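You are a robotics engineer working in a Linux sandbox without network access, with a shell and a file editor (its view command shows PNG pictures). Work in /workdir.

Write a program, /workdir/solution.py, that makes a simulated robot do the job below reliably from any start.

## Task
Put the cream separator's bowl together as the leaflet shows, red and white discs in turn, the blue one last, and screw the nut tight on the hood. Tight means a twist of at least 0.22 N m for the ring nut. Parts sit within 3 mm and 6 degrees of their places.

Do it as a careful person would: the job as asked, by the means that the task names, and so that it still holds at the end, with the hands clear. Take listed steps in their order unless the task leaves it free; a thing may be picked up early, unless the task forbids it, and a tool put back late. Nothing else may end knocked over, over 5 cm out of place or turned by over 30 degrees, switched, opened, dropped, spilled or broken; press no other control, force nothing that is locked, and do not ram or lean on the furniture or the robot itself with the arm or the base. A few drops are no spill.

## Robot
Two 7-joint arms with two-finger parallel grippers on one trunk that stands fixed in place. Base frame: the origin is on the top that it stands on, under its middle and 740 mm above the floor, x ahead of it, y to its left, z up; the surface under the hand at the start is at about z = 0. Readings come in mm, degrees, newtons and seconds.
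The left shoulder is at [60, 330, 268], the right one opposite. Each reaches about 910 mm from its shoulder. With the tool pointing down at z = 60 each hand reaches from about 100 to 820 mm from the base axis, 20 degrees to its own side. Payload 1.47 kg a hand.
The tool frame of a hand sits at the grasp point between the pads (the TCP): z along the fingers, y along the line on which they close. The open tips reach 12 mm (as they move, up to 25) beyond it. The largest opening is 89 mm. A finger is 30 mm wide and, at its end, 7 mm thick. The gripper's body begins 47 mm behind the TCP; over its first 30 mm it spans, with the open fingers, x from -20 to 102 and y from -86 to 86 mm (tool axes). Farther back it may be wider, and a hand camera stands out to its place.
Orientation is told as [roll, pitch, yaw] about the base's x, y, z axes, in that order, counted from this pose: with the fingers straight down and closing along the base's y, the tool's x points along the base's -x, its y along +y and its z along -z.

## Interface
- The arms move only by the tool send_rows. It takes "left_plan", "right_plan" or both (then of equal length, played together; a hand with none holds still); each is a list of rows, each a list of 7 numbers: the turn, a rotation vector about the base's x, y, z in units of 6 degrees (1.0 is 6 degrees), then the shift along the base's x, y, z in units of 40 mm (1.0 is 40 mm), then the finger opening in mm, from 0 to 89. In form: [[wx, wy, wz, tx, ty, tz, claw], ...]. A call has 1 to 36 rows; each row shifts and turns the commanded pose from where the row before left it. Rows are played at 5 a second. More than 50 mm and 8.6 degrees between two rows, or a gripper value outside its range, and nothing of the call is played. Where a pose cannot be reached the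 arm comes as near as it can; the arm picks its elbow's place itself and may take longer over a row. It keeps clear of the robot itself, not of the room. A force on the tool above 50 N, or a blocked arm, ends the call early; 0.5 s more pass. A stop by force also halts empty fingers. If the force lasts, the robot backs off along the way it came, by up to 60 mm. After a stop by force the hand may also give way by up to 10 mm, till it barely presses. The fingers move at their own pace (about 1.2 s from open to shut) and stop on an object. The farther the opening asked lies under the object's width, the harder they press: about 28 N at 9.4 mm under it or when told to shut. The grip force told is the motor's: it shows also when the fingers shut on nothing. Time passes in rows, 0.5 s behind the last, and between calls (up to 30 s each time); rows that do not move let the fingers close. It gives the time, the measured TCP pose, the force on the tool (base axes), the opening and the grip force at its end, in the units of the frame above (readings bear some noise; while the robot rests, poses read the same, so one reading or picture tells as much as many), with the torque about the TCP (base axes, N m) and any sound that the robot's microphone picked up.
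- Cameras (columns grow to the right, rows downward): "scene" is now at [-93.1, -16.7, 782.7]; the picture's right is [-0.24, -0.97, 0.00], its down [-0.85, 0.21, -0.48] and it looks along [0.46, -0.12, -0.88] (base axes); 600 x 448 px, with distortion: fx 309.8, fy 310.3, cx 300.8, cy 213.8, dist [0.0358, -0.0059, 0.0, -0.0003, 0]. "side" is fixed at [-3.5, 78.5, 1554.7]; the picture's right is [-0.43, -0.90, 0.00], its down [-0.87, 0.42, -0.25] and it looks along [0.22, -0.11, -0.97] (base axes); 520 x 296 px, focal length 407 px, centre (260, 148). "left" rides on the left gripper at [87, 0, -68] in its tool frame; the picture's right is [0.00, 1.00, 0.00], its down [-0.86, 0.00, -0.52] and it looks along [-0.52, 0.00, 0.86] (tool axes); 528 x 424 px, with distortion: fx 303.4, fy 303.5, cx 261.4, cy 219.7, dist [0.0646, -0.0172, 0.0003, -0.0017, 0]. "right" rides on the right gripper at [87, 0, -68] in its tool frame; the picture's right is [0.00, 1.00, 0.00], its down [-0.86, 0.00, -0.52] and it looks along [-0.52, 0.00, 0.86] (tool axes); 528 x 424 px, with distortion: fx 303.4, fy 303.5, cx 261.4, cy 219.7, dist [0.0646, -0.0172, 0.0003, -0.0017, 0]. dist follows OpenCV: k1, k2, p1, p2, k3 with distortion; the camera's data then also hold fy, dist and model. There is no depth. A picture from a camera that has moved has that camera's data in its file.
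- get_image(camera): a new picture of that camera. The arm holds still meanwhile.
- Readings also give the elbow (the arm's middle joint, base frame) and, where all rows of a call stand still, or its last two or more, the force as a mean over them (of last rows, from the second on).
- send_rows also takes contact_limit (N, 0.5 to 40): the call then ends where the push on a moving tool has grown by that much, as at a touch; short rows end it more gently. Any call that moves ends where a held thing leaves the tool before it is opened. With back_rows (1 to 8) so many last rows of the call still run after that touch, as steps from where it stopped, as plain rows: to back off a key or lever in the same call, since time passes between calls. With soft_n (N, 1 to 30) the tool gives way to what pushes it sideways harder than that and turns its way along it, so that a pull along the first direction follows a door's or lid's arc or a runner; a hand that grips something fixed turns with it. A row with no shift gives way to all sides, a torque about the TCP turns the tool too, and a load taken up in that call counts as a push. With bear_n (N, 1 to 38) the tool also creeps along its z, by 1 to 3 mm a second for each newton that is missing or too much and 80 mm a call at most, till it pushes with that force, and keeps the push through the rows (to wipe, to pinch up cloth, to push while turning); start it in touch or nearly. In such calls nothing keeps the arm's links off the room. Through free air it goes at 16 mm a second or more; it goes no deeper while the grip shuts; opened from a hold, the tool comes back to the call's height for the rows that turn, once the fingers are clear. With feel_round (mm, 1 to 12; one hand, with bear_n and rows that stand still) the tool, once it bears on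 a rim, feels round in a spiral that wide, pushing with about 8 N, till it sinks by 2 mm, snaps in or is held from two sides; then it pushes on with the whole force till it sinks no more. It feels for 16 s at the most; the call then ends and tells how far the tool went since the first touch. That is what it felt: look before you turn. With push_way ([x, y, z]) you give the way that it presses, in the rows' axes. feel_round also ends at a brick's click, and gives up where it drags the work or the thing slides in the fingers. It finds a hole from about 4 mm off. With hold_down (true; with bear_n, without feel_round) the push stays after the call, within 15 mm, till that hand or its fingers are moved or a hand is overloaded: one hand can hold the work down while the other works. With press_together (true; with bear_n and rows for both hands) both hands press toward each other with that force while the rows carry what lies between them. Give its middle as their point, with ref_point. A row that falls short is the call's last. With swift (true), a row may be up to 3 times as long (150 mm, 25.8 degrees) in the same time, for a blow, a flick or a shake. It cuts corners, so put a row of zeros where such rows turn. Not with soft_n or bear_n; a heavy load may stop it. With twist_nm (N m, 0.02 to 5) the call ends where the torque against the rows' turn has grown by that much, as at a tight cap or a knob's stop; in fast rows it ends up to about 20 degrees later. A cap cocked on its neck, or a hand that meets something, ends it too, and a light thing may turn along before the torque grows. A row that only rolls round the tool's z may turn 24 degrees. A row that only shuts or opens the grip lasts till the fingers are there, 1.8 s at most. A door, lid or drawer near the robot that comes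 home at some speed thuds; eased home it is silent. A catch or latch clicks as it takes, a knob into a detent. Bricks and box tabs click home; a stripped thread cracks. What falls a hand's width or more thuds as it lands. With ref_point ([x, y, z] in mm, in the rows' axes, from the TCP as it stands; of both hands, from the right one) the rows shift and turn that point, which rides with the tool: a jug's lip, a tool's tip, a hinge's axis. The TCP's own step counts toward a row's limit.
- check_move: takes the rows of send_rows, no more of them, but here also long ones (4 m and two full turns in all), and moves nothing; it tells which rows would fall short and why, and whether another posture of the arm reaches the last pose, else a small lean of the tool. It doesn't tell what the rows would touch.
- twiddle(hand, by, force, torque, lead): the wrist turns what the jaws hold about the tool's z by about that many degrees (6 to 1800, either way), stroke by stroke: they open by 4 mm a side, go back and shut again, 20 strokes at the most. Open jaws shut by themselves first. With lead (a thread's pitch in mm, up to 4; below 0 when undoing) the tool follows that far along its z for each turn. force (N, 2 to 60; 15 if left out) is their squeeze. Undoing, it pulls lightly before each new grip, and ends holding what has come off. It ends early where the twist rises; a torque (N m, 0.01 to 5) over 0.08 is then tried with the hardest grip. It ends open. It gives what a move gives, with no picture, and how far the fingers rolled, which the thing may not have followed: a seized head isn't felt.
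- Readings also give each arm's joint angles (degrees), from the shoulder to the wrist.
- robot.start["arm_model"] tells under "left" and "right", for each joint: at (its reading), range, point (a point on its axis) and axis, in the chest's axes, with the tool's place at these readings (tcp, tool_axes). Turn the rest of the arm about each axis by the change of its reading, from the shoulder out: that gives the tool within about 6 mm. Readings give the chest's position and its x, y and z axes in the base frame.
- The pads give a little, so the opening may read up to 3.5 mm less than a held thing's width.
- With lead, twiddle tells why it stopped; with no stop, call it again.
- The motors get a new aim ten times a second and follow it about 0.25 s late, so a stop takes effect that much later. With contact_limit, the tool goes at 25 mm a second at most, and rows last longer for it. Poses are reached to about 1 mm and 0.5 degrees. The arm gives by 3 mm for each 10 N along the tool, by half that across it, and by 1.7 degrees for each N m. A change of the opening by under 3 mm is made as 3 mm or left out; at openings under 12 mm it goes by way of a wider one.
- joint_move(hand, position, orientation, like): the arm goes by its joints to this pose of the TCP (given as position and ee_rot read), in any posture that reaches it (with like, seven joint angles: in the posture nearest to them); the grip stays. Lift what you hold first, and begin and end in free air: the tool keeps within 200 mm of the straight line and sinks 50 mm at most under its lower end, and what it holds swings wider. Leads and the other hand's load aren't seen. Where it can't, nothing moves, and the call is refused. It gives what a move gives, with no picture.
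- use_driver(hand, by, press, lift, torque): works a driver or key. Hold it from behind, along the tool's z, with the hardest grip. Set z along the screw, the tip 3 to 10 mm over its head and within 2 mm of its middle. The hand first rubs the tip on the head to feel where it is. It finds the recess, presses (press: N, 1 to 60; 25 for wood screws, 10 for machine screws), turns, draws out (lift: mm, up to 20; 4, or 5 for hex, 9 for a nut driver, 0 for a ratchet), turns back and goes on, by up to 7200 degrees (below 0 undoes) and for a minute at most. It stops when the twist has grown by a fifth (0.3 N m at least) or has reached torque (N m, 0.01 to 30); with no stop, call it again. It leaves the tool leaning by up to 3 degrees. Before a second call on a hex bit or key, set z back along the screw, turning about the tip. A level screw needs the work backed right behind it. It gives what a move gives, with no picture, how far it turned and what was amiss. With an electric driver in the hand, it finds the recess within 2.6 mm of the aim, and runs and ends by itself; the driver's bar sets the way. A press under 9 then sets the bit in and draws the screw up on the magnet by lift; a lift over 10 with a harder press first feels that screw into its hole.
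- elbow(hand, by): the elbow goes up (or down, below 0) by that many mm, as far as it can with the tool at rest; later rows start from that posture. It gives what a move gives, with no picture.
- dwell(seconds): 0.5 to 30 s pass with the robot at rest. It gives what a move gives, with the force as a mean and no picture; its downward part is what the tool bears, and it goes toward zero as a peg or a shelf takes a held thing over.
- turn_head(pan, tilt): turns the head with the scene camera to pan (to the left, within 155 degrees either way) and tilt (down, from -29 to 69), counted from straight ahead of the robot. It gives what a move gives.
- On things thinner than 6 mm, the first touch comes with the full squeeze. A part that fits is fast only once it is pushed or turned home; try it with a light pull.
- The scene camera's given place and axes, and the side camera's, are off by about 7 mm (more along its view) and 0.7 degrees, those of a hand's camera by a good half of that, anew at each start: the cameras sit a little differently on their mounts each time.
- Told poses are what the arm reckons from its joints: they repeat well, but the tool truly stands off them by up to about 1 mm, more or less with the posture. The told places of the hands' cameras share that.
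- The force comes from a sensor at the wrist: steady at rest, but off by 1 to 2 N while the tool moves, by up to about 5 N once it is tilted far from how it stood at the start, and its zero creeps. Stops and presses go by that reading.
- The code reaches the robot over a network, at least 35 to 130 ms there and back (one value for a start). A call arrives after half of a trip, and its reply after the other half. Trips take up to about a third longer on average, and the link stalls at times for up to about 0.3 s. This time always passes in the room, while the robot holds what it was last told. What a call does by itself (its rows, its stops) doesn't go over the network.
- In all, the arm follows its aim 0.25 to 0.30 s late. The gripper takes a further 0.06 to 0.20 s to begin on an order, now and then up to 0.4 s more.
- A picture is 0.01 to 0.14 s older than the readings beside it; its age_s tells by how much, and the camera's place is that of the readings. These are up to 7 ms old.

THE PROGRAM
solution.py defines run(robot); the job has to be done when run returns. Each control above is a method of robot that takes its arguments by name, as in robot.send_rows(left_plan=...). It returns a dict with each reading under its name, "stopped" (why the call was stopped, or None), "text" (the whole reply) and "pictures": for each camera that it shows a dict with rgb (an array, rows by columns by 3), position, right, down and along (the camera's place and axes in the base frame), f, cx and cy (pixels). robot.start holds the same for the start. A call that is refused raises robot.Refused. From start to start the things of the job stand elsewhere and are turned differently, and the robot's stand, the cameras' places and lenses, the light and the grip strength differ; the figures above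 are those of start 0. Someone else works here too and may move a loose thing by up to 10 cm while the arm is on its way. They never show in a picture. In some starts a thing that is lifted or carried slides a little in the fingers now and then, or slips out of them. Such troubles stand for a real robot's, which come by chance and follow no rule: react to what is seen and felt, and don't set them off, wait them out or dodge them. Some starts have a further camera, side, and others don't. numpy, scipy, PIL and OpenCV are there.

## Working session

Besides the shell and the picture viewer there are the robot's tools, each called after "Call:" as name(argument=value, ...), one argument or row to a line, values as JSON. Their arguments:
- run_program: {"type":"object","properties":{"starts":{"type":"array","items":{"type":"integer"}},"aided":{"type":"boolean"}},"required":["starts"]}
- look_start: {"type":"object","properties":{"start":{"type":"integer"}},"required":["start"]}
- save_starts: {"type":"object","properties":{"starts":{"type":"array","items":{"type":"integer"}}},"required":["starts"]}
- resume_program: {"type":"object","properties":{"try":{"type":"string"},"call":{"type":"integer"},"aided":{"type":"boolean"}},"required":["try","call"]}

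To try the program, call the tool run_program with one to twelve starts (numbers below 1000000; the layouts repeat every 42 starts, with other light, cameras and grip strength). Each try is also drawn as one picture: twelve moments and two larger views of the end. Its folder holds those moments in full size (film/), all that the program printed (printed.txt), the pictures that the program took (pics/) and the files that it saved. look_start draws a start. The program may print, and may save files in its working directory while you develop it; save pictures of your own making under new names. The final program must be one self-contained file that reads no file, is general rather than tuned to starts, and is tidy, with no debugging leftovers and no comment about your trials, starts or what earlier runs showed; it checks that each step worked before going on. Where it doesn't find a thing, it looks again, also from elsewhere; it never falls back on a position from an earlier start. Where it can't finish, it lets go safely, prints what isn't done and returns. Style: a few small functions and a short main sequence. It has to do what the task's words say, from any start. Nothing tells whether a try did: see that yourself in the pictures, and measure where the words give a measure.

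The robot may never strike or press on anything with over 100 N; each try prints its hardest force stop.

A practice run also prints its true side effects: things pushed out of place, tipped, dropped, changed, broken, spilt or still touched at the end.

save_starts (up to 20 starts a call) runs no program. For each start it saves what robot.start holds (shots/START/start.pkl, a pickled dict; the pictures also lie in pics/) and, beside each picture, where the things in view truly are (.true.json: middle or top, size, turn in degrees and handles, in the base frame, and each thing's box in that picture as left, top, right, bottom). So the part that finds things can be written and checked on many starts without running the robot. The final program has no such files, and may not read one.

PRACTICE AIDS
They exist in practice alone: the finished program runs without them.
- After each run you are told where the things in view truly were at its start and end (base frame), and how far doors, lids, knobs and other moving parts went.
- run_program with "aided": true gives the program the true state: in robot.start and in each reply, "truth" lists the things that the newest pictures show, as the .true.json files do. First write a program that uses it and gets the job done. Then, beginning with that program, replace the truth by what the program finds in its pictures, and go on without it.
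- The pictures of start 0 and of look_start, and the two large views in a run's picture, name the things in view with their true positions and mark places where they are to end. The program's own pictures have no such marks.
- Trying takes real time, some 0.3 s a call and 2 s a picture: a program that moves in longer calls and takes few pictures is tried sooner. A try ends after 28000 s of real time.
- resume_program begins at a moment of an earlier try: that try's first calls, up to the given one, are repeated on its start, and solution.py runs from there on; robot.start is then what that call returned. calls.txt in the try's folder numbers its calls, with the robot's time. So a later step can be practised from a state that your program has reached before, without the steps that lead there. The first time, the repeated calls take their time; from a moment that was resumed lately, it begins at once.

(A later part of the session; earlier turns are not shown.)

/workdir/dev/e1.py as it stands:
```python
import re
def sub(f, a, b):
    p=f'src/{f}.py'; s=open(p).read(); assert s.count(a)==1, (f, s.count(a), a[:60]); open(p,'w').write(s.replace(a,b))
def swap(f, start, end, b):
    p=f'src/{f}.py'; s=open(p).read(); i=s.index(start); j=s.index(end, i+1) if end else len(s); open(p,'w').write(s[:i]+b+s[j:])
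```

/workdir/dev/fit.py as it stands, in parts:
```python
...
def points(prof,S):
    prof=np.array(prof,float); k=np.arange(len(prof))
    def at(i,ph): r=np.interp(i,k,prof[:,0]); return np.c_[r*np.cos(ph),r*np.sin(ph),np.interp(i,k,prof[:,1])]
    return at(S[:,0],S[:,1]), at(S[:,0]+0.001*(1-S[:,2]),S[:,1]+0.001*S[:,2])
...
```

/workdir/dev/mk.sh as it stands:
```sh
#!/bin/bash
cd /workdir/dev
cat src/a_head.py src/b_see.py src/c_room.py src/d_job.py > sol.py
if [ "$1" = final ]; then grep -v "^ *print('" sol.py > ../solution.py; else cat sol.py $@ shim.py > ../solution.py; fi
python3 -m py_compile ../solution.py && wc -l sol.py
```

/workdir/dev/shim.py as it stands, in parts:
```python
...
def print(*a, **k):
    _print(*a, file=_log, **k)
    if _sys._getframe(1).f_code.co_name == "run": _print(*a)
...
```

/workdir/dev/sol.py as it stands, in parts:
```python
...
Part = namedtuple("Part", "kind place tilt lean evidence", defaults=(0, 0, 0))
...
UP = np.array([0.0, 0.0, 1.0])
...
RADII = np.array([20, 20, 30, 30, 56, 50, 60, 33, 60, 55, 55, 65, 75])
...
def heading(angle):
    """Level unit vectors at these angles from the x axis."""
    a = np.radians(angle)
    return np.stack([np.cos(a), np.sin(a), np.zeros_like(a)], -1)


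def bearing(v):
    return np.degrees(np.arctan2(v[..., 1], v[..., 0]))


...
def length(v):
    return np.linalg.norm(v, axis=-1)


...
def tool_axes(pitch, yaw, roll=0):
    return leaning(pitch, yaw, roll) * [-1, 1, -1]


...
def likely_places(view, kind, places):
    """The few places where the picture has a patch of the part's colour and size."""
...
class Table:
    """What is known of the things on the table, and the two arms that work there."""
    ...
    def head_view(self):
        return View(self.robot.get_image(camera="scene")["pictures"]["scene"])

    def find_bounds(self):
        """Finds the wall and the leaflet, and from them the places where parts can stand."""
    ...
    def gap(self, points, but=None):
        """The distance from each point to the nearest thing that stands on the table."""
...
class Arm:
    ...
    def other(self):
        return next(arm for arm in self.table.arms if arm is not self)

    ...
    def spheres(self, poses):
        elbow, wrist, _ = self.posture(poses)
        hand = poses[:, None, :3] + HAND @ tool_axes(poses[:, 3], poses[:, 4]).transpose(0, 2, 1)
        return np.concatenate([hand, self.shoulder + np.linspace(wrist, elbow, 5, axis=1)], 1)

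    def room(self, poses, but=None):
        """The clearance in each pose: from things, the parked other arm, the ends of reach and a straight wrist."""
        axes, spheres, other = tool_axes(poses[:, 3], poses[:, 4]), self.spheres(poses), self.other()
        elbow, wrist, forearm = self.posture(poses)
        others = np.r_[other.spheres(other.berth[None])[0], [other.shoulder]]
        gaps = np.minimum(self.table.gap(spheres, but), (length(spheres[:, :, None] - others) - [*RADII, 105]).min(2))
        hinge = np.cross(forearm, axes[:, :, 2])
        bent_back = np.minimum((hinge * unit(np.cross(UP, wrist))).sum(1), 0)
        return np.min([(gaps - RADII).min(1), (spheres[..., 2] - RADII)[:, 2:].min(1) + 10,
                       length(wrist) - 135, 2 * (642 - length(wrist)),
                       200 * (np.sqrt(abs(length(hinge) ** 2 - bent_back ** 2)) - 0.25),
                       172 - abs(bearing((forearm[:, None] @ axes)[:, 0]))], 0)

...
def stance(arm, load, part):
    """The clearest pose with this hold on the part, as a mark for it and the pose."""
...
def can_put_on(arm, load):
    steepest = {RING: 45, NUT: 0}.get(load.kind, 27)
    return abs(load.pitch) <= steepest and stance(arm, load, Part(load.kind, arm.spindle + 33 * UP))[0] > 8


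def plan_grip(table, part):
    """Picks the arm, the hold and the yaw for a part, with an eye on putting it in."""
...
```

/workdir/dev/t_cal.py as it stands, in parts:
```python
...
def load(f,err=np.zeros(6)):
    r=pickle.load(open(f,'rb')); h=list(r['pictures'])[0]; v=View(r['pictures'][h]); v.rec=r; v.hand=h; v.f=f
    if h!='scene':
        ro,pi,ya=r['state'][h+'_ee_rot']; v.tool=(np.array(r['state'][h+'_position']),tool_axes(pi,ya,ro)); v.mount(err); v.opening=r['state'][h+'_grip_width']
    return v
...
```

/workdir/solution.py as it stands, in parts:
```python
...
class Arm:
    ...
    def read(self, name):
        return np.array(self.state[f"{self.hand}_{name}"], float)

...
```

```bash
cd /workdir/runs && grep -B16 -A8 -F "[267] " 037_start2102/log.txt | cut -c1-210; grep -E "park>reach>follow t[0-9]+ r" 037_start2102/log.txt | awk -F'[][]' '$2<267' | tail -1 | cut -c1-200; echo; grep -l "leant" 0[23]*/log.txt; echo; grep -A200 -F "[329] " 037_start2128/log.txt | grep -v "reach>follow" | grep -v "view p" | sed -E 's/ F \[[^]]*\]//; s/ J \[[^]]*\] E \[[^]]*\]//' | cut -c1-170 | head -40
```

```text
in hand [0. 0. 0.]
[256] put_on>lower>slide t438 l [280.3 -49.8 212. ] [  0.2  -0.4 120. ] F [ 0.  -0.3 -0.2] w 31.9 J [ 32  -5  27 125   3  60  -2] E [ 65 299 564] 
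[257] put_on>lower>slide t443 l [280.2 -50.2 104. ] [  0.1   0.2 120.1] F [ 0.  -0.4  0.5] w 31.9 J [ 32   6  28 134  -4  41   3] E [110 270 555] stopped in row 5 (left hand): CONTACT
[258] let_go>release>set_fingers t444 l [280.1 -50.2 103.9] [  0.1   0.2 120.1] F [ 0.  -0.3  0.1] w 47.6 J [ 32   6  28 134  -4  41   3] E [110 270 555] 
[259] inspect>let_go>slide t446 l [279.9 -49.3 219.8] [  0.1   0.2 120.1] F [ 0.  -0.7 -0.2] w 47.6 J [ 31  -6  28 124   3  61  -3] E [ 60 302 564] 
[260] inspect>let_go>set_fingers t447 l [279.8 -49.3 219.6] [  0.1   0.2 120.1] F [-0.2 -0.4 -0.2] w 88.8 J [ 31  -6  28 124   3  61  -3] E [ 60 302 564] 
[261] inspect>let_go>view p059 []
rests True red disc [279.9 -49.8  57.3] ev 3.0
plan white disc [ 211.8 -173.4    0. ] ev 4.1 [(25, 'left', 0, 117), (21, 'right', -15, 286), (19, 'left', -15, 117)]
[262] travel>reach>follow t449 l [ 213.3 -172.   200.6] [ -0.1  -0.2 116.8] F [ 0.1 -0.2  0.1] w 88.8 J [ 41  14  35 107  -9  62  16] E [126 232 541] 
[263] pick>look_closely>view p060 []
seen white disc [ 211.6 -174.3    0. ] ev 4.5
[264] pick>grip>slide t455 l [ 211.5 -173.4   91.1] [  0.1   0.2 116.8] F [ 0.1 -0.2  0. ] w 50.1 J [ 44  24  31 114 -17  46  22] E [155 200 519] 
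[265] pick>grip>view p061 []
last look white disc [ 215.9 -175.2    0. ] ev -inf
[266] pick>let_go>slide t457 l [ 211.9 -173.3  220.5] [  0.1   0.3 116.8] F [ 0.1 -0.2  0. ] w 50.1 J [ 41  13  35 105  -8  64  16] E [121 236 544] 
[267] pick>let_go>set_fingers t459 l [ 214.2 -171.8  217.8] [ -0.1   0.  116.9] F [ 2.4  1.8 -3.3] w 87.9 J [ 41  13  35 105  -8  64  16] E [122 236 544] the right upper arm leant on something, up to 4 N
[268] pick>let_go>view p062 []
plan white disc [ 119.5 -186.8    0. ] ev 4.5 [(20, 'right', -27, 247), (6, 'left', -27, 217), (3, 'right', -15, 247)]
[269] park>reach>follow t462 l [281.9  85.1 245. ] [  0.2   0.1 129.2] F [ 0.1 -0.4 -0.1] w 88.8 J [ 28 -30  17 141   9  68 -11] E [-36 364 548] the right upper arm leant on something, up to 4 N
[270] park>reach>follow t464 l [239.1 345.8 291.9] [ -0.2   0.1 155.4] F [-0.1 -0.4 -0.1] w 88.8 J [  9 -64  -8 151  -7  92 -19] E [-175  374  445] 
[271] park>reach>follow t466 l [174.4 574.9 350.5] [  -0.1   -0.1 -174.9] F [ 0.1 -0.2 -0.3] w 88.8 J [ -4 -55 -34 129 -28 100 -24] E [-157  345  471] 
[272] park>reach>follow t468 l [175.2 574.3 350.1] [   0.    -0.1 -174.9] F [-0.1 -0.2  0.1] w 88.8 J [-46 -41 -12 131  -8  90 -50] E [-55 225 522] 
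[273] travel>reach>follow t470 r [ 287.5 -348.7  282.1] [   0.2  -12.2 -151.8] F [-0.2  0.2  0. ] w 88.8 J [-29 -45  22 141   7  91 -43] E [ -82 -228  509] 
[274] travel>reach>follow t472 r [ 128.4 -164.3  199.6] [  -0.1  -26.8 -112.7] F [-0.2  0.  -0.3] w 88.8 J [  4 -57  51 148  26 100 -38] E [-171 -307  454] 
[243] park>reach>follow t416 r [ 174.7 -574.1  350.2] [  0.    0.3 175.1] F [ 0.2  0.1 -0.1] w 88.8 J [-51 -41  -9 131  -6  89 -53] E [ -43 -215  522] 

027_start26/log.txt
037_start2102/log.txt

[330] let_go>release>set_fingers t558 r [ 416.8 -268.8  278.6] [   0.     0.3 -175.5] w 58.8 
[331] inspect>let_go>slide t559 r [ 416.9 -268.8  278.7] [   0.     0.3 -175.5] w 58.8 
[332] inspect>let_go>set_fingers t560 r [ 416.9 -268.8  278.6] [   0.     0.3 -175.5] w 88.8 
rests False hood [ 328.6 -102.1   27.3] ev -inf
on spindle hood [324.2 -99.5  26.5] ev -inf
plan hood [482.4  13.2  42.3] tilt 90 lean -91 ev 5.1 [(-49, 'left', 100, 89), (-50, 'right', 100, 89), (-59, 'left', 125, 89)]
seen hood [481.6  17.7  40.6] tilt 90 lean -91 ev 0.5
[386] pick>grip>slide t662 l [481.2 -79.8  97. ] [ 0.2 10.2 89.2] w 60.8 
last look hood [482.4  17.7  40. ] tilt 92 lean -91 ev -1.8
[388] pick>let_go>slide t664 l [480.9 -79.9 220.5] [-0.2  9.9 89.2] w 60.8 
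[389] pick>let_go>set_fingers t665 l [480.9 -79.9 220.4] [-0.2  9.9 89.2] w 88.8 
plan hood [482.   16.2  41.1] tilt 89 lean -91 ev 1.9 [(-49, 'right', 100, 89), (-52, 'left', 100, 89), (-58, 'left', 125, 89)]
seen hood [482.5  16.5  39.8] tilt 88 lean -91 ev 1.2
[399] pick>grip>slide t686 r [479.7 -80.4 100.1] [ 0.  11.6 88.7] w 60.8 
last look hood [482.   15.3  41. ] tilt 90 lean -91 ev -0.4
[401] pick>grip>slide t688 r [479.2 -90.2  52.6] [-0.1 10.6 88.7] w 60.8 
[402] pick>grip>set_fingers t690 r [479.4 -90.3  53.5] [-0.3 10.1 88.7] w 43.1 
[403] pick>lift>slide t691 r [479.9 -90.1  60.8] [ 0.4 10.2 88.8] w 43.1 
[404] pick>lift>slide t692 r [479.  -90.1 176.3] [-0.3 10.  88.9] w 28.8 stopped in row 7 (right hand): the held thing left the tool
[405] let_go>release>set_fingers t694 r [478.9 -90.3 176.5] [-0.2 10.  88.9] w 58.8 
[406] pick>let_go>slide t695 r [478.9 -90.5 220.1] [-0.2 10.  88.9] w 58.8 
[407] pick>let_go>set_fingers t696 r [478.9 -90.5 220.1] [-0.2 10.  88.9] w 88.8 
plan hood [479.4  21.    0. ] ev 5.3 [(26, 'right', 0, 220), (25, 'left', 0, 144), (21, 'left', 15, 144)]
seen hood [478.5  21.2   0. ] ev 3.8
[413] pick>grip>slide t705 r [478.5  19.9 159.2] [   0.2   -0.1 -140.1] w 60.8 
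last look hood [478.3  21.1   0. ] ev 3.4
[415] pick>grip>slide t708 r [478.2  21.5 115.2] [  -0.1    0.3 -140.1] w 60.8 
[416] pick>grip>set_fingers t709 r [478.1  21.4 115. ] [  -0.1    0.3 -140.1] w 42.8 
[417] pick>lift>slide t710 r [478.8  20.9 122.9] [  -0.1    0.3 -140.1] w 42.8 
[418] pick>lift>slide t713 r [477.5  21.8 279.8] [  -0.1    0.3 -140.2] w 42.8 
in hand [0. 0. 0.]
[421] put_on>lower>slide t715 r [ 329.9 -100.5  281. ] [   0.2    0.1 -139.6] w 42.8 
[422] put_on>lower>slide t722 r [ 329.4 -101.7  143.2] [  -0.2   -0.3 -139.6] w 42.8 stopped in row 6 (right hand): CONTACT
[423] let_go>release>set_fingers t723 r [ 329.4 -101.6  143.3] [  -0.2   -0.3 -139.6] w 59.1 
[424] inspect>let_go>slide t724 r [ 329.6 -101.6  220.4] [  -0.2   -0.3 -139.6] w 59.1 
[425] inspect>let_go>set_fingers t726 r [ 329.7 -101.6  220.3] [  -0.2   -0.3 -139.6] w 88.8 
rests True hood [ 329.6 -101.6   27.3] ev 4.0
plan ring nut [ 394.9 -222.4    0. ] ev 3.1 [(20, 'right', 0, 238), (20, 'left', 0, -9), (1, 'right', -15, 98)]
seen ring nut [ 393.8 -218.6    0. ] ev 2.2
[429] pick>grip>slide t734 r [ 393.3 -218.1   73.3] [   0.     0.  -121.9] w 54.0 
```

```bash
cd /workdir/dev && cat > t_sh.py <<'EOF'
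import glob,re,pickle
from sol import *
np.set_printoptions(precision=0,suppress=True,linewidth=200)
st=pickle.load(open(sorted(glob.glob('../shots/*/start.pkl'))[0],'rb'))
m=st['arm_model']['right']
js=m['joints'] if isinstance(m,dict) and 'joints' in m else m
print(str(js)[:700])
class R: start=st
T=Table(R); seen=set()
for f in sorted(glob.glob('../runs/02[3-9]_*/log.txt')+glob.glob('../runs/03*/log.txt')):
    J={}
    for l in open(f):
        g=re.search(r' t\d+ ([lr]) \[([^]]*)\] \[([^]]*)\].* w ([0-9.]+) J \[([^]]*)\]',l)
        if not g: continue
        h=g.group(1); p,r,j=[np.array(g.group(i).split(),float) for i in (2,3,5)]; J[h]=j
        if 'meet the other arm' in l or ('leant' in l and 'set_f' in l):
            arm=T.arms[h=='r']; o=arm.other(); s=arm.spheres(np.r_[p,r[1:]][None])[0]
            d=length(s-o.shoulder)-RADII; i=d.argmin(); key=(f,tuple((p/15).round()))
            if key in seen: continue
            seen.add(key)
            print(f[8:-8],h,p,r[1:],'w',g.group(4),'J1 other',J['l' if h=='r' else 'r'][0],'sphere',i,'dist %.0f'%d[i],'bearing %.0f'%bearing(s[i]-o.shoulder),'dz %.0f'%(s[i]-o.shoulder)[2],'LEANT' if 'leant' in l else '')
EOF
python3 t_sh.py
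```

```text
{'at': [63.15, -42.73, -23.08, 116.44, -15.85, 103.51, -138.03], 'range': [[-175.0, 175.0], [-116.0, 118.0], [-175.0, 175.0], [-3.0, 181.0], [-175.0, 175.0], [-95.0, 178.0], [-175.0, 175.0]], 'point': [[60.0, -330.0, 0.0], [60.0, -330.0, 0.0], [-29.8, -507.4, 215.3], [4.6, -485.0, 248.0], [253.5, -289.4, 400.0], [253.5, -289.4, 400.0], [309.9, -238.6, 302.8]], 'axis': [[0.0, 0.0, 1.0], [-0.8922, 0.4517, 0.0], [-0.3065, -0.6053, 0.7346], [-0.6907, 0.6724, 0.2659], [0.7229, 0.6509, 0.2318], [-0.6692, 0.7431, 0.0002], [-0.0014, -0.001, -1.0]], 'slides': [False, False, False, False, False, False, False], 'tcp': [309.6, -238.8, 153.0], 'tool_axes': [[-1.0, -0.0007, 0.0014], [-0.0007, 1.0, -0.001]
027_start26 l [ 251. -214.  212.] [ 44. 144.] w 0.0 J1 other -59.0 sphere 2 dist 141 bearing 34 dz -27 
027_start26 l [ 249. -214.  190.] [ 45. 147.] w 0.0 J1 other -59.0 sphere 2 dist 143 bearing 33 dz -50 
028_start2 l [ 214. -169.  201.] [  0. 117.] w 88.8 J1 other -33.0 sphere 2 dist 150 bearing 51 dz -27 
031_start424 l [ 135. -188.  139.] [45. 18.] w 6.4 J1 other -40.0 sphere 7 dist 124 bearing 64 dz -6 
031_start431 l [ 191. -139.  242.] [ 0. 16.] w 31.2 J1 other -45.0 sphere 7 dist 147 bearing 76 dz 57 
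032_start424 l [ 136. -188.  141.] [45. 19.] w 6.4 J1 other -42.0 sphere 7 dist 124 bearing 64 dz -3 
033_start431 l [ 172. -151.  227.] [  0. -16.] w 88.8 J1 other -29.0 sphere 3 dist 136 bearing 53 dz -1 
033_start431 l [ 167. -160.  260.] [  0. -19.] w 88.8 J1 other -29.0 sphere 3 dist 127 bearing 54 dz 31 
033_start431 l [ 161. -160.  284.] [ -0. -28.] w 88.8 J1 other -29.0 sphere 3 dist 130 bearing 58 dz 56 
033_start431 l [ 152. -119.  229.] [  0. -30.] w 88.8 J1 other -29.0 sphere 3 dist 153 bearing 68 dz 1 
033_start431 l [ 152. -119.  248.] [  0. -30.] w 88.8 J1 other -29.0 sphere 3 dist 153 bearing 68 dz 20 
033_start431 l [ 194. -165.  245.] [ -0. 113.] w 88.8 J1 other -29.0 sphere 2 dist 142 bearing 58 dz 17 
033_start431 l [ 195. -153.  213.] [  0. 129.] w 88.8 J1 other -29.0 sphere 2 dist 147 bearing 56 dz -15 
033_start431 l [ 176. -157.  288.] [ 0. 43.] w 88.8 J1 other -29.0 sphere 7 dist 126 bearing 66 dz 103 
033_start431 l [ 159. -156.  288.] [  0. -29.] w 88.8 J1 other -29.0 sphere 3 dist 134 bearing 60 dz 60 
033_start431 l [ 152. -160.  313.] [-0. 14.] w 88.8 J1 other -29.0 sphere 3 dist 152 bearing 50 dz 85 
033_start431 l [ 134. -100.  250.] [ 0. 49.] w 88.8 J1 other -29.0 sphere 7 dist 140 bearing 85 dz 65 
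033_start431 l [ 135. -109.  287.] [ 0. 58.] w 88.8 J1 other -29.0 sphere 7 dist 145 bearing 80 dz 102 
034_start1267 l [ 216. -184.  204.] [ -0. 103.] w 88.4 J1 other -38.0 sphere 2 dist 145 bearing 51 dz -24 
034_start1269 l [ 237. -244.  201.] [   0. -104.] w 88.8 J1 other -30.0 sphere 3 dist 135 bearing 37 dz -27 
037_start2102 l [ 214. -172.  218.] [  0. 117.] w 87.9 J1 other -51.0 sphere 2 dist 146 bearing 51 dz -10 LEANT
```

```bash
cd /workdir/dev && cp sol.py sol_old.py && cat > ed.py <<'EOF'
from e1 import *
sub('c_room','''        others = np.r_[other.spheres(other.berth[None])[0], [other.shoulder]]
        gaps = np.minimum(self.table.gap(spheres, but), (length(spheres[:, :, None] - others) - [*RADII, 105]).min(2))
''','''        gaps = np.minimum(self.table.gap(spheres, but), self.other().gap(spheres))
''')
sub('c_room','''        axes, spheres, other = tool_axes(poses[:, 3], poses[:, 4]), self.spheres(poses), self.other()
''','''        axes, spheres = tool_axes(poses[:, 3], poses[:, 4]), self.spheres(poses)
''')
sub('c_room','''    def room(self, poses, but=None):''','''    def gap(self, points):
        """The distance from each point to this arm in its berth, where its upper arm bulges out beside the shoulder."""
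        bulge = self.shoulder + 75 * heading(self.berth[4] + 120 * self.side) + 25 * UP
        middles = np.r_[self.spheres(self.berth[None])[0], [self.shoulder, bulge]]
        return (length(points[..., None, :] - middles) - [*RADII, 105, 90]).min(-1)

    def room(self, poses, but=None):''')
EOF
python3 ed.py && ./mk.sh && sed -i "s/'dist %.0f'%d\[i\],/'dist %.0f'%d[i],'NEW %.0f'%(o.gap(s)-RADII).min(),/; /^print(str(js)/d" t_sh.py && python3 t_sh.py | grep -o "NEW.*" | awk '{printf "%s%s ", $2, $7}'; echo; ls ../shots | tr '\n' ' '; ls t_*.py | tr '\n' ' '
```

```text
1068 sol.py
11 19 25 19 42 19 24 12 18 45 41 11 40 20 23 26 34 28 -3 -8 24LEANT 
0 1 10 11 12 13 14 15 16 17 18 19 2 20 21 22 23 24 25 26 27 28 29 3 4 420 421 422 423 424 425 426 427 428 429 430 431 432 433 434 435 436 437 438 439 440 441 442 443 444 445 446 447 448 449 5 6 7 8 840 843 846 849 852 855 858 861 864 867 9 t_all.py t_cal.py t_cal2.py t_det.py t_det2.py t_det3.py t_f2.py t_f3.py t_f4.py t_fall.py t_fallen.py t_fz.py t_grips.py t_hand.py t_hang.py t_held.py t_inhand.py t_kin.py t_leaf.py t_map.py t_near.py t_phantom.py t_plan.py t_prof.py t_ring.py t_ring2.py t_seat.py t_second.py t_sh.py t_start.py t_wall.py 
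```

```bash
cd /workdir/dev && cat > ed.py <<'EOF'
from e1 import *
sub('c_room','heading(self.berth[4] + 120 * self.side)','heading(bearing(self.berth[:3] - self.shoulder) - 120 * self.side)')
EOF
python3 ed.py && ./mk.sh && python3 t_sh.py | grep -o "NEW.*" | awk '{printf "%s%s ", $2, $7}'; echo; cat > t_plan2.py <<'EOF'
import pickle, glob, json, sys, numpy as np
import sol, sol_old
from multiprocessing import Pool
N={'sealing ring':'RING','disc carrier':'CARRIER','ribbed disc':'RED','smooth disc':'WHITE','cream disc':'BLUE','bowl hood':'HOOD','ring nut':'NUT'}
def one(s):
    st=pickle.load(open(f'../shots/{s}/start.pkl','rb')); th={}
    for f in glob.glob(f'../shots/{s}/**/*.true.json',recursive=True):
        d=json.load(open(f)); d=d['things'] if isinstance(d,dict) and 'things' in d else d
        for t in d:
            c=t.get('centre') or t.get('middle')
            if t['name'] in N: th[t['name'],tuple(c[:2])]=1
    out=[]
    for m in (sol_old,sol):
        class R:
            start=st
            def get_image(camera): return st
        T=m.Table(R); T.find_bounds(); v=T.head_view()
        base=next(m.likely_places(v,m.BASE,T.places),None)
        if base is None: return f'{s} base hidden'
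        T.built=[m.Part(m.BASE,base)]; T.parts=[m.Part(getattr(m,N[n]),np.r_[c,0.]) for n,c in th]
        for a in T.arms: a.spindle=base
        m.print=lambda *a:None; m.show=lambda p:''
        r=[]
        for p in T.parts:
            a,l,y=m.plan_grip(T,p)
            r.append((a.hand[0],int(l.pitch),round(m.stance(a,l,p)[0]),bool(m.can_put_on(a,l))) if a else None)
        out.append(r)
    return '\n'.join(f'{s} {n} {c} {a} -> {b}' for (n,c),a,b in zip(th,*out) if not b or a[:2]!=b[:2] or a[3]!=b[3] or b[2]<min(8,a[2]))
with Pool(4) as P: print('\n'.join(x for x in P.map(one,range(30)) if x))
EOF
python3 t_plan2.py 2>&1 | tail -50
```

```text
1068 sol.py
-12 -12 -4 -34 -15 -35 -26 -40 -39 -6 -10 -23 -11 -31 -34 -15 -13 -9 -10 -12 -13LEANT 
1 smooth disc (286.0, -259.0) ('l', 0, 32, True) -> ('r', -15, 32, True)
2 smooth disc (212.0, -174.0) ('l', 0, 31, True) -> ('r', -15, 29, True)
3 smooth disc (270.0, -229.0) ('l', 0, 31, True) -> ('r', -15, 31, True)
4 sealing ring (140.0, -230.0) ('l', 45, 23, True) -> ('r', 45, 7, True)
5 ribbed disc (281.0, -287.0) ('l', 0, 31, False) -> ('r', -15, 32, False)
6 sealing ring (203.0, 257.0) ('r', 45, 29, True) -> ('l', 45, 10, True)
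7 disc carrier (210.0, -182.0) ('l', 0, 31, True) -> ('r', -15, 31, True)
7 ribbed disc (203.0, 144.0) ('r', 0, 31, True) -> ('l', -15, 32, True)
8 ribbed disc (216.0, 151.0) ('r', 0, 31, True) -> ('l', -15, 32, True)
11 smooth disc (233.0, -289.0) ('l', -15, 29, True) -> ('r', -27, 30, False)
14 sealing ring (279.0, -296.0) ('l', 45, 30, True) -> ('r', 45, 12, True)
15 sealing ring (175.0, -277.0) ('l', 45, 24, True) -> ('r', 45, 7, False)
18 smooth disc (194.0, -138.0) ('l', 0, 31, True) -> ('r', -15, 32, True)
24 sealing ring (121.0, -102.0) ('l', 45, 25, True) -> ('r', 45, 9, True)
24 ring nut (263.0, -252.0) ('l', 0, 29, True) -> ('r', -15, 31, False)
29 smooth disc (258.0, -263.0) ('l', 0, 30, True) -> ('r', -15, 31, True)
```

```bash
cd /workdir/dev && cat > ed.py <<'EOF'
from e1 import *
swap('c_room','''    def gap(self, points):
        """The distance from each point to this arm''','''    def room(self''','''    def berth_gap(self, spheres):
        """How clear the other arm's spheres are of this one in its berth.

        The upper arm bulges out beside the shoulder; its place is well known, so a third of the usual margin will do.
        """
        middles = np.r_[self.spheres(self.berth[None])[0], [self.shoulder]]
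        bulge = self.shoulder + 75 * heading(bearing(self.berth[:3] - self.shoulder) - 120 * self.side) + 25 * UP
        return np.minimum((length(spheres[..., None, :] - middles) - [*RADII, 105]).min(-1) - RADII,
                          3 * (length(spheres - bulge) - 88 - RADII))

''')
sub('c_room','''        gaps = np.minimum(self.table.gap(spheres, but), self.other().gap(spheres))
''','''        gaps = np.minimum(self.table.gap(spheres, but) - RADII, self.other().berth_gap(spheres))
''')
sub('c_room','np.min([(gaps - RADII).min(1), ','np.min([gaps.min(1), ')
EOF
python3 ed.py && ./mk.sh && python3 t_plan2.py 2>&1 | tail -50
```

```text
1072 sol.py
2 smooth disc (212.0, -174.0) ('l', 0, 31, True) -> ('r', -15, 29, True)
4 sealing ring (140.0, -230.0) ('l', 45, 23, True) -> ('r', 45, 7, True)
7 disc carrier (210.0, -182.0) ('l', 0, 31, True) -> ('r', -15, 31, True)
15 sealing ring (175.0, -277.0) ('l', 45, 24, True) -> ('r', 45, 7, False)
18 smooth disc (194.0, -138.0) ('l', 0, 31, True) -> ('r', -15, 32, True)
29 smooth disc (258.0, -263.0) ('l', 0, 30, True) -> ('r', -15, 31, True)
```

Call:
run_program(
  starts=[2102,2104,2107,2115,2118,2129,2109,2157],
)

```text
start 2102: the program ran to its end; ended at 850 s after 415 calls; force stops 0; side effects: none; picture: runs/038_start2102/film.png
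truly, at the start (base frame, mm): sealing ring middle [145.0, -4.0, 4.0], turned 65.0 degrees; disc carrier middle [365.0, 96.0, 42.0], turned 150.0 degrees; ribbed disc middle [255.0, 147.0, 13.0], turned -98.0 degrees; smooth disc middle [212.0, -174.0, 13.0], turned 77.0 degrees; ribbed disc middle [417.0, -333.0, 13.0], turned -171.0 degrees; smooth disc middle [501.0, 253.0, 13.0], turned -94.0 degrees; ribbed disc middle [136.0, 174.0, 13.0], turned -123.0 degrees; smooth disc middle [44.0, -167.0, 13.0], turned 157.0 degrees; cream disc middle [367.0, 289.0, 18.0], turned 79.0 degrees; bowl hood middle [346.0, -205.0, 52.0], turned -117.0 degrees; ring nut middle [321.0, -363.0, 8.0], turned 58.0 degrees; separator leaflet middle [578.0, -94.0, 133.0], turned -88.0 degrees
truly, at the end (base frame, mm): sealing ring middle [280.0, -50.0, 24.0], turned -1.0 degrees; disc carrier middle [280.0, -50.0, 76.0], turned 126.0 degrees; ribbed disc middle [280.0, -50.0, 71.0], turned -116.0 degrees; smooth disc middle [281.0, -50.0, 79.0], turned 23.0 degrees; ribbed disc middle [280.0, -50.0, 87.0], turned -100.0 degrees; smooth disc middle [280.0, -50.0, 95.0], turned -144.0 degrees; ribbed disc middle [280.0, -50.0, 55.0], turned -81.0 degrees; smooth disc middle [280.0, -50.0, 63.0], turned 172.0 degrees; cream disc middle [280.0, -50.0, 107.0], turned 27.0 degrees; bowl hood middle [281.0, -50.0, 80.0], turned -88.0 degrees; ring nut middle [280.0, -50.0, 140.0], turned 27.0 degrees

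start 2104: the program ran to its end; ended at 980 s after 499 calls; force stops 0; side effects: none; picture: runs/038_start2104/film.png
truly, at the start (base frame, mm): sealing ring middle [140.0, -230.0, 4.0], turned 27.0 degrees; disc carrier middle [428.0, -79.0, 42.0], turned -167.0 degrees; ribbed disc middle [198.0, -19.0, 13.0], turned 136.0 degrees; smooth disc middle [449.0, -356.0, 13.0], turned -48.0 degrees; ribbed disc middle [695.0, -243.0, 13.0], turned 13.0 degrees; smooth disc middle [102.0, -76.0, 13.0], turned -41.0 degrees; ribbed disc middle [56.0, 106.0, 13.0], turned -61.0 degrees; smooth disc middle [781.0, -446.0, 13.0], turned -116.0 degrees; cream disc middle [247.0, 172.0, 18.0], turned 0.0 degrees; bowl hood middle [551.0, -208.0, 52.0], turned 25.0 degrees; ring nut middle [372.0, -316.0, 8.0], turned 68.0 degrees; separator leaflet middle [571.0, 43.0, 133.0], turned -49.0 degrees
truly, at the end (base frame, mm): sealing ring middle [375.0, -191.0, 24.0], turned -8.0 degrees; disc carrier middle [374.0, -191.0, 76.0], turned 178.0 degrees; ribbed disc middle [375.0, -190.0, 87.0], turned 147.0 degrees; smooth disc middle [374.0, -191.0, 79.0], turned -20.0 degrees; ribbed disc middle [374.0, -190.0, 55.0], turned 107.0 degrees; smooth disc middle [374.0, -191.0, 63.0], turned 1.0 degrees; ribbed disc middle [374.0, -191.0, 71.0], turned -31.0 degrees; smooth disc middle [375.0, -191.0, 95.0], turned -83.0 degrees; cream disc middle [375.0, -191.0, 107.0], turned -105.0 degrees; bowl hood middle [375.0, -190.0, 80.0], turned 36.0 degrees; ring nut middle [375.0, -191.0, 140.0], turned 49.0 degrees

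start 2107: the program ran to its end; ended at 772 s after 345 calls; force stops 0; side effects: none; picture: runs/038_start2107/film.png
truly, at the start (base frame, mm): sealing ring middle [270.0, -55.0, 4.0], turned 77.0 degrees; disc carrier middle [210.0, -182.0, 42.0], turned -2.0 degrees; ribbed disc middle [140.0, -28.0, 13.0], turned -12.0 degrees; smooth disc middle [218.0, -315.0, 13.0], turned 72.0 degrees; ribbed disc middle [493.0, -507.0, 13.0], turned 175.0 degrees; smooth disc middle [328.0, 85.0, 13.0], turned -92.0 degrees; ribbed disc middle [203.0, 144.0, 13.0], turned -145.0 degrees; smooth disc middle [357.0, -670.0, 13.0], turned 150.0 degrees; cream disc middle [466.0, 166.0, 18.0], turned 87.0 degrees; bowl hood middle [426.0, -75.0, 52.0], turned 44.0 degrees; ring nut middle [359.0, -359.0, 8.0], turned -107.0 degrees; separator leaflet middle [638.0, -173.0, 133.0], turned -91.0 degrees
truly, at the end (base frame, mm): sealing ring middle [330.0, -200.0, 24.0], turned 100.0 degrees; disc carrier middle [330.0, -200.0, 76.0], turned -29.0 degrees; ribbed disc middle [331.0, -200.0, 71.0], turned -21.0 degrees; smooth disc middle [331.0, -200.0, 63.0], turned 74.0 degrees; ribbed disc middle [331.0, -200.0, 87.0], turned -137.0 degrees; smooth disc middle [330.0, -201.0, 79.0], turned -112.0 degrees; ribbed disc middle [330.0, -200.0, 55.0], turned -156.0 degrees; smooth disc middle [330.0, -200.0, 95.0], turned -137.0 degrees; cream disc middle [330.0, -201.0, 107.0], turned 46.0 degrees; bowl hood middle [329.0, -200.0, 80.0], turned 35.0 degrees; ring nut middle [330.0, -200.0, 140.0], turned -173.0 degrees

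start 2115: the program ran to its end; ended at 763 s after 369 calls; force stops 0; side effects: none; picture: runs/038_start2115/film.png
truly, at the start (base frame, mm): sealing ring middle [175.0, -277.0, 4.0], turned -178.0 degrees; disc carrier middle [438.0, -210.0, 42.0], turned 132.0 degrees; ribbed disc middle [310.0, 23.0, 13.0], turned -149.0 degrees; smooth disc middle [219.0, -479.0, 13.0], turned 84.0 degrees; ribbed disc middle [411.0, -410.0, 13.0], turned -100.0 degrees; smooth disc middle [447.0, 75.0, 13.0], turned 38.0 degrees; ribbed disc middle [451.0, -79.0, 13.0], turned 159.0 degrees; smooth disc middle [513.0, -606.0, 13.0], turned 162.0 degrees; cream disc middle [202.0, -77.0, 18.0], turned 175.0 degrees; bowl hood middle [351.0, -521.0, 52.0], turned -7.0 degrees; ring nut middle [422.0, -316.0, 8.0], turned 68.0 degrees
truly, at the end (base frame, mm): sealing ring middle [330.0, -201.0, 24.0], turned 59.0 degrees; disc carrier middle [330.0, -200.0, 76.0], turned 136.0 degrees; ribbed disc middle [330.0, -201.0, 87.0], turned -161.0 degrees; smooth disc middle [330.0, -201.0, 79.0], turned -86.0 degrees; ribbed disc middle [330.0, -200.0, 55.0], turned -101.0 degrees; smooth disc middle [330.0, -200.0, 95.0], turned 9.0 degrees; ribbed disc middle [330.0, -200.0, 71.0], turned 152.0 degrees; smooth disc middle [330.0, -200.0, 63.0], turned -143.0 degrees; cream disc middle [330.0, -200.0, 107.0], turned 139.0 degrees; bowl hood middle [330.0, -200.0, 80.0], turned 52.0 degrees; ring nut middle [330.0, -200.0, 140.0], turned 2.0 degrees

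start 2118: the program ran to its end; ended at 1098 s after 523 calls; force stops 0; side effects: none; picture: runs/038_start2118/film.png
truly, at the start (base frame, mm): sealing ring middle [130.0, 116.0, 4.0], turned -34.0 degrees; disc carrier middle [570.0, 502.0, 42.0], turned 107.0 degrees; ribbed disc middle [269.0, 352.0, 13.0], turned -114.0 degrees; smooth disc middle [194.0, -138.0, 13.0], turned -40.0 degrees; ribbed disc middle [412.0, -188.0, 13.0], turned 9.0 degrees; smooth disc middle [431.0, 24.0, 13.0], turned 146.0 degrees; ribbed disc middle [273.0, 493.0, 13.0], turned 108.0 degrees; smooth disc middle [194.0, -278.0, 13.0], turned 29.0 degrees; cream disc middle [418.0, 391.0, 18.0], turned -120.0 degrees; bowl hood middle [357.0, 230.0, 52.0], turned -85.0 degrees; ring nut middle [320.0, -98.0, 8.0], turned -28.0 degrees
truly, at the end (base frame, mm): sealing ring middle [330.0, 100.0, 24.0], turned -73.0 degrees; disc carrier middle [330.0, 100.0, 76.0], turned 47.0 degrees; ribbed disc middle [330.0, 100.0, 55.0], turned -157.0 degrees; smooth disc middle [330.0, 100.0, 95.0], turned -37.0 degrees; ribbed disc middle [330.0, 101.0, 71.0], turned 45.0 degrees; smooth disc middle [330.0, 100.0, 63.0], turned 143.0 degrees; ribbed disc middle [329.0, 100.0, 87.0], turned -22.0 degrees; smooth disc middle [331.0, 100.0, 79.0], turned 42.0 degrees; cream disc middle [330.0, 100.0, 107.0], turned -167.0 degrees; bowl hood middle [330.0, 100.0, 80.0], turned 73.0 degrees; ring nut middle [330.0, 100.0, 140.0], turned -95.0 degrees

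start 2129: the program ran to its end; ended at 741 s after 340 calls; force stops 0; side effects: none; picture: runs/038_start2129/film.png
truly, at the start (base frame, mm): sealing ring middle [165.0, 63.0, 4.0], turned -152.0 degrees; disc carrier middle [466.0, 97.0, 42.0], turned 171.0 degrees; ribbed disc middle [297.0, 149.0, 13.0], turned -138.0 degrees; smooth disc middle [258.0, -263.0, 13.0], turned -172.0 degrees; ribbed disc middle [468.0, -365.0, 13.0], turned -105.0 degrees; smooth disc middle [409.0, 303.0, 13.0], turned -129.0 degrees; ribbed disc middle [282.0, 458.0, 13.0], turned 157.0 degrees; smooth disc middle [199.0, -452.0, 13.0], turned -16.0 degrees; cream disc middle [453.0, 414.0, 18.0], turned 15.0 degrees; bowl hood middle [444.0, -139.0, 52.0], turned 164.0 degrees; ring nut middle [342.0, -275.0, 8.0], turned 54.0 degrees; separator leaflet middle [638.0, 54.0, 133.0], turned -94.0 degrees
truly, at the end (base frame, mm): sealing ring middle [330.0, 0.0, 24.0], turned 166.0 degrees; disc carrier middle [330.0, 0.0, 76.0], turned 148.0 degrees; ribbed disc middle [330.0, 0.0, 55.0], turned -153.0 degrees; smooth disc middle [331.0, 1.0, 79.0], turned -140.0 degrees; ribbed disc middle [330.0, 0.0, 87.0], turned -50.0 degrees; smooth disc middle [330.0, -1.0, 63.0], turned -176.0 degrees; ribbed disc middle [329.0, 0.0, 71.0], turned 76.0 degrees; smooth disc middle [331.0, 0.0, 95.0], turned 76.0 degrees; cream disc middle [330.0, -1.0, 107.0], turned -48.0 degrees; bowl hood middle [331.0, 0.0, 80.0], turned -173.0 degrees; ring nut middle [330.0, 0.0, 140.0], turned -31.0 degrees

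start 2109: the program ran to its end; ended at 994 s after 443 calls; force stops 0; side effects: none; picture: runs/038_start2109/film.png
truly, at the start (base frame, mm): sealing ring middle [239.0, 158.0, 4.0], turned -145.0 degrees; disc carrier middle [377.0, -48.0, 42.0], turned 81.0 degrees; ribbed disc middle [365.0, 105.0, 13.0], turned 74.0 degrees; smooth disc middle [225.0, -470.0, 13.0], turned -134.0 degrees; ribbed disc middle [452.0, -255.0, 13.0], turned -175.0 degrees; smooth disc middle [113.0, -82.0, 13.0], turned -138.0 degrees; ribbed disc middle [492.0, 222.0, 13.0], turned -63.0 degrees; smooth disc middle [501.0, -649.0, 13.0], turned -9.0 degrees; cream disc middle [527.0, 61.0, 18.0], turned -8.0 degrees; bowl hood middle [419.0, -391.0, 52.0], turned 32.0 degrees; ring nut middle [227.0, -253.0, 8.0], turned 13.0 degrees; separator leaflet middle [633.0, -221.0, 133.0], turned -93.0 degrees
truly, at the end (base frame, mm): sealing ring middle [330.0, -199.0, 24.0], turned 64.0 degrees; disc carrier middle [330.0, -200.0, 76.0], turned 65.0 degrees; ribbed disc middle [330.0, -200.0, 71.0], turned -106.0 degrees; smooth disc middle [330.0, -200.0, 63.0], turned -68.0 degrees; ribbed disc middle [329.0, -200.0, 55.0], turned 174.0 degrees; smooth disc middle [331.0, -200.0, 79.0], turned -120.0 degrees; ribbed disc middle [331.0, -200.0, 87.0], turned -109.0 degrees; smooth disc middle [330.0, -200.0, 95.0], turned 53.0 degrees; cream disc middle [330.0, -200.0, 107.0], turned -91.0 degrees; bowl hood middle [330.0, -199.0, 80.0], turned 67.0 degrees; ring nut middle [330.0, -200.0, 140.0], turned -5.0 degrees

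start 2157: the program ran to its end; ended at 761 s after 365 calls; force stops 0; side effects: none; picture: runs/038_start2157/film.png
truly, at the start (base frame, mm): sealing ring middle [175.0, -277.0, 4.0], turned -178.0 degrees; disc carrier middle [438.0, -210.0, 42.0], turned 132.0 degrees; ribbed disc middle [310.0, 23.0, 13.0], turned -149.0 degrees; smooth disc middle [219.0, -479.0, 13.0], turned 84.0 degrees; ribbed disc middle [411.0, -410.0, 13.0], turned -100.0 degrees; smooth disc middle [447.0, 75.0, 13.0], turned 38.0 degrees; ribbed disc middle [451.0, -79.0, 13.0], turned 159.0 degrees; smooth disc middle [513.0, -606.0, 13.0], turned 162.0 degrees; cream disc middle [202.0, -77.0, 18.0], turned 175.0 degrees; bowl hood middle [351.0, -521.0, 52.0], turned -7.0 degrees; ring nut middle [422.0, -316.0, 8.0], turned 68.0 degrees; separator leaflet middle [630.0, -198.0, 133.0], turned -93.0 degrees
truly, at the end (base frame, mm): sealing ring middle [330.0, -200.0, 24.0], turned 61.0 degrees; disc carrier middle [330.0, -200.0, 76.0], turned 140.0 degrees; ribbed disc middle [330.0, -200.0, 55.0], turned -162.0 degrees; smooth disc middle [330.0, -200.0, 79.0], turned 170.0 degrees; ribbed disc middle [330.0, -199.0, 87.0], turned -101.0 degrees; smooth disc middle [330.0, -199.0, 63.0], turned 7.0 degrees; ribbed disc middle [331.0, -199.0, 71.0], turned 152.0 degrees; smooth disc middle [331.0, -199.0, 95.0], turned 169.0 degrees; cream disc middle [331.0, -200.0, 107.0], turned 139.0 degrees; bowl hood middle [330.0, -200.0, 80.0], turned 49.0 degrees; ring nut middle [330.0, -200.0, 140.0], turned 4.0 degrees
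```

```bash
cd /workdir/dev && N=10 W=170 ./sm $(cd ../runs; ls -d 038_*)
```

```text
== 038_start2102: 12 plans, 0 unflips, lowers 1 1 1 1 1 1 1 1 1 1 1, torque 1/4
== 038_start2104: 15 plans, 0 unflips, lowers 1 1 6 1 1 1 1 1 1 1 1, torque 1/4
[152] travel>reach>follow t257 r [375.3 -191.2 210.5] [-0.2 -0.2 -156.1] w 18.0 STOP the held thing left the tool
rests False red disc [375.4 -190.2 38.4] ev -inf
[324] travel>reach>follow t539 l [359.1 -156.3 212.4] [-0.1 -0.3 121.8] w 17.7 heard: thud | STOP the held thing left the tool
rests False red disc [374.4 -191.2 67.9] ev -inf
[396] travel>reach>follow t664 r [366.3 -25.5 212.8] [0.3 0.2 -121.1] w 17.7 heard: thud | STOP the held thing left the tool
rests False blue disc [375.2 -189.2 83.9] ev -inf
== 038_start2107: 11 plans, 0 unflips, lowers 1 1 1 1 1 1 1 1 1 1 1, torque 1/4
== 038_start2109: 15 plans, 1 unflips, lowers 1 1 1 1 1 1 1 1 1 1 1, torque 1/4
[198] travel>reach>follow t361 l [330.4 -201.4 211.3] [0.1 0. 116.8] w 13.6 STOP the held thing left the tool
rests False red disc [329.9 -200.6 52.7] ev -inf
plan red disc [248.6 -181.4 25.5] tilt 180 lean 144 ev 3.5 [(-48, 'right', 180, 368), (-52, 'left', 180, -30), (-54, 'right', 165, 328)]
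offer red disc [260. 0. 330.] tilt 90 lean 90 ev 0.0 (np.float64(30.201105169957373), array([260. , -3.5, 330.1, 90. , 270.])) (np.float64(30.27129468136456), array([260.
set down [309.8 -59.8 46.3 0. 142.7] 30.97974638100133
[256] unflip>reach>follow t472 r [407.7 -524.1 388.] [-0.3 1.2 151.5] w 88.4 row 7 (row 7: joint 1, 6 at its end (1 is at the shoulder); short by 7.0 mm and 2.0 degrees)
set down [314. -61.8 31.1 15. 157.2] 28.83651371192031
== 038_start2115: 11 plans, 0 unflips, lowers 1 1 1 1 1 1 1 1 1 1 1, torque 1/4
== 038_start2118: 18 plans, 0 unflips, lowers 1 1 1 1 1 1 1 1 1 1 1, torque 1/4
[202] travel>reach>follow t354 l [374.1 296.7 280.6] [0.1 -0.2 173.8] w 18.4 heard: thud | STOP the held thing left the tool
rests False red disc [330.7 101.4 52.] ev -inf
plan red disc [341.2 374.7 26.5] tilt 180 lean 134 ev 3.6 [(-31, 'left', 180, 189), (-37, 'left', 165, 209), (-48, 'left', 153, 169)]
offer red disc [260. 0. 330.] tilt 90 lean -90 ev 0.0 (np.float64(30.20251552996782), array([260. , 4. , 330.5, 90. , 90.])) (np.float64(30.27129468136455), array([260. ,
set down [230.1 0.2 46.4 0. 262.7] 30.72931714458854
[384] pick>lift>slide t681 l [357.8 229.5 259.5] [-0.2 0. 161.] w 28.8 STOP the held thing left the tool
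plan hood [370.5 225.5 42.3] tilt 88 lean -21 ev 2.9 [(-7, 'left', 80, 159), (-11, 'right', 80, 159), (-33, 'right', 100, 159)]
seen None
plan hood [369.7 224.7 43.3] tilt 88 lean -20 ev 1.4 [(-10, 'right', 80, 160), (-10, 'left', 80, 160), (-33, 'right', 100, 160)]
set down [438.5 -9.5 110. 80. 311.7] 23.561898076743805
== 038_start2129: 11 plans, 0 unflips, lowers 1 1 1 1 1 1 1 1 1 1 1, torque 1/4
== 038_start2157: 12 plans, 0 unflips, lowers 1 1 1 1 1 1 1 1 1 1 1, torque 1/4
[187] travel>reach>follow t318 r [507. -449.4 210.9] [0.3 0.3 165.1] w 18.0 heard: thud | STOP the held thing left the tool
rests False white disc [330.1 -199.8 50.] ev -inf
```

```bash
cd /workdir/dev && ./mk.sh final && cd .. && wc -l solution.py && grep -n "print\|open(\|truth\|pickle\|show(" solution.py; awk 'length>120{print FILENAME": "FNR}' solution.py; python3 -m pyflakes solution.py 2>&1 | head; python3 - <<'EOF'
import ast,re
s=open('/workdir/solution.py').read(); t=ast.parse(s)
names=[n.name for n in ast.walk(t) if isinstance(n,(ast.FunctionDef,ast.ClassDef))]+[x.id for n in t.body if isinstance(n,ast.Assign) for x in n.targets]+[a.asname or a.name for n in t.body if isinstance(n,(ast.Import,ast.ImportFrom)) for a in n.names]
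print('unused:',[n for n in set(names) if len(re.findall(r'\b'+n+r'\b',s))<2])
print('longest:',sorted(((n.end_lineno-n.lineno+1,n.name) for n in ast.walk(t) if isinstance(n,ast.FunctionDef)),reverse=True)[:5])
EOF
grep -l "crack" runs/03*/log.txt; grep -h "screw_down t" runs/038_start2107/log.txt | tail -1 | cut -c1-520; md5sum solution.py
```

```text
1072 sol.py
1062 solution.py
1060:        print(f"Not done: {why}. Still to go on: {', '.join(kind.name for kind, _ in table.steps)}.")
python3.13: No module named pyflakes
unused: []
longest: [(30, 'fit'), (28, 'outline'), (23, 'turn_over'), (19, 'nudge'), (18, 'holds')]
[339] try_step>put_on>screw_down t764 r [ 329.5 -200.1  160.7] [  0.1  -0.3 173.5] F [0.5 0.4 0.7] w 52.5 J [ 12 -30  13 156   8  54  26] E [ -41 -340  548] fingers rolled: 370.0 | strokes: 5 | stopped: the twist at the wrist rose to the torque asked for
a6d00bf0f78eabe34814109e94231ba7  solution.py
```

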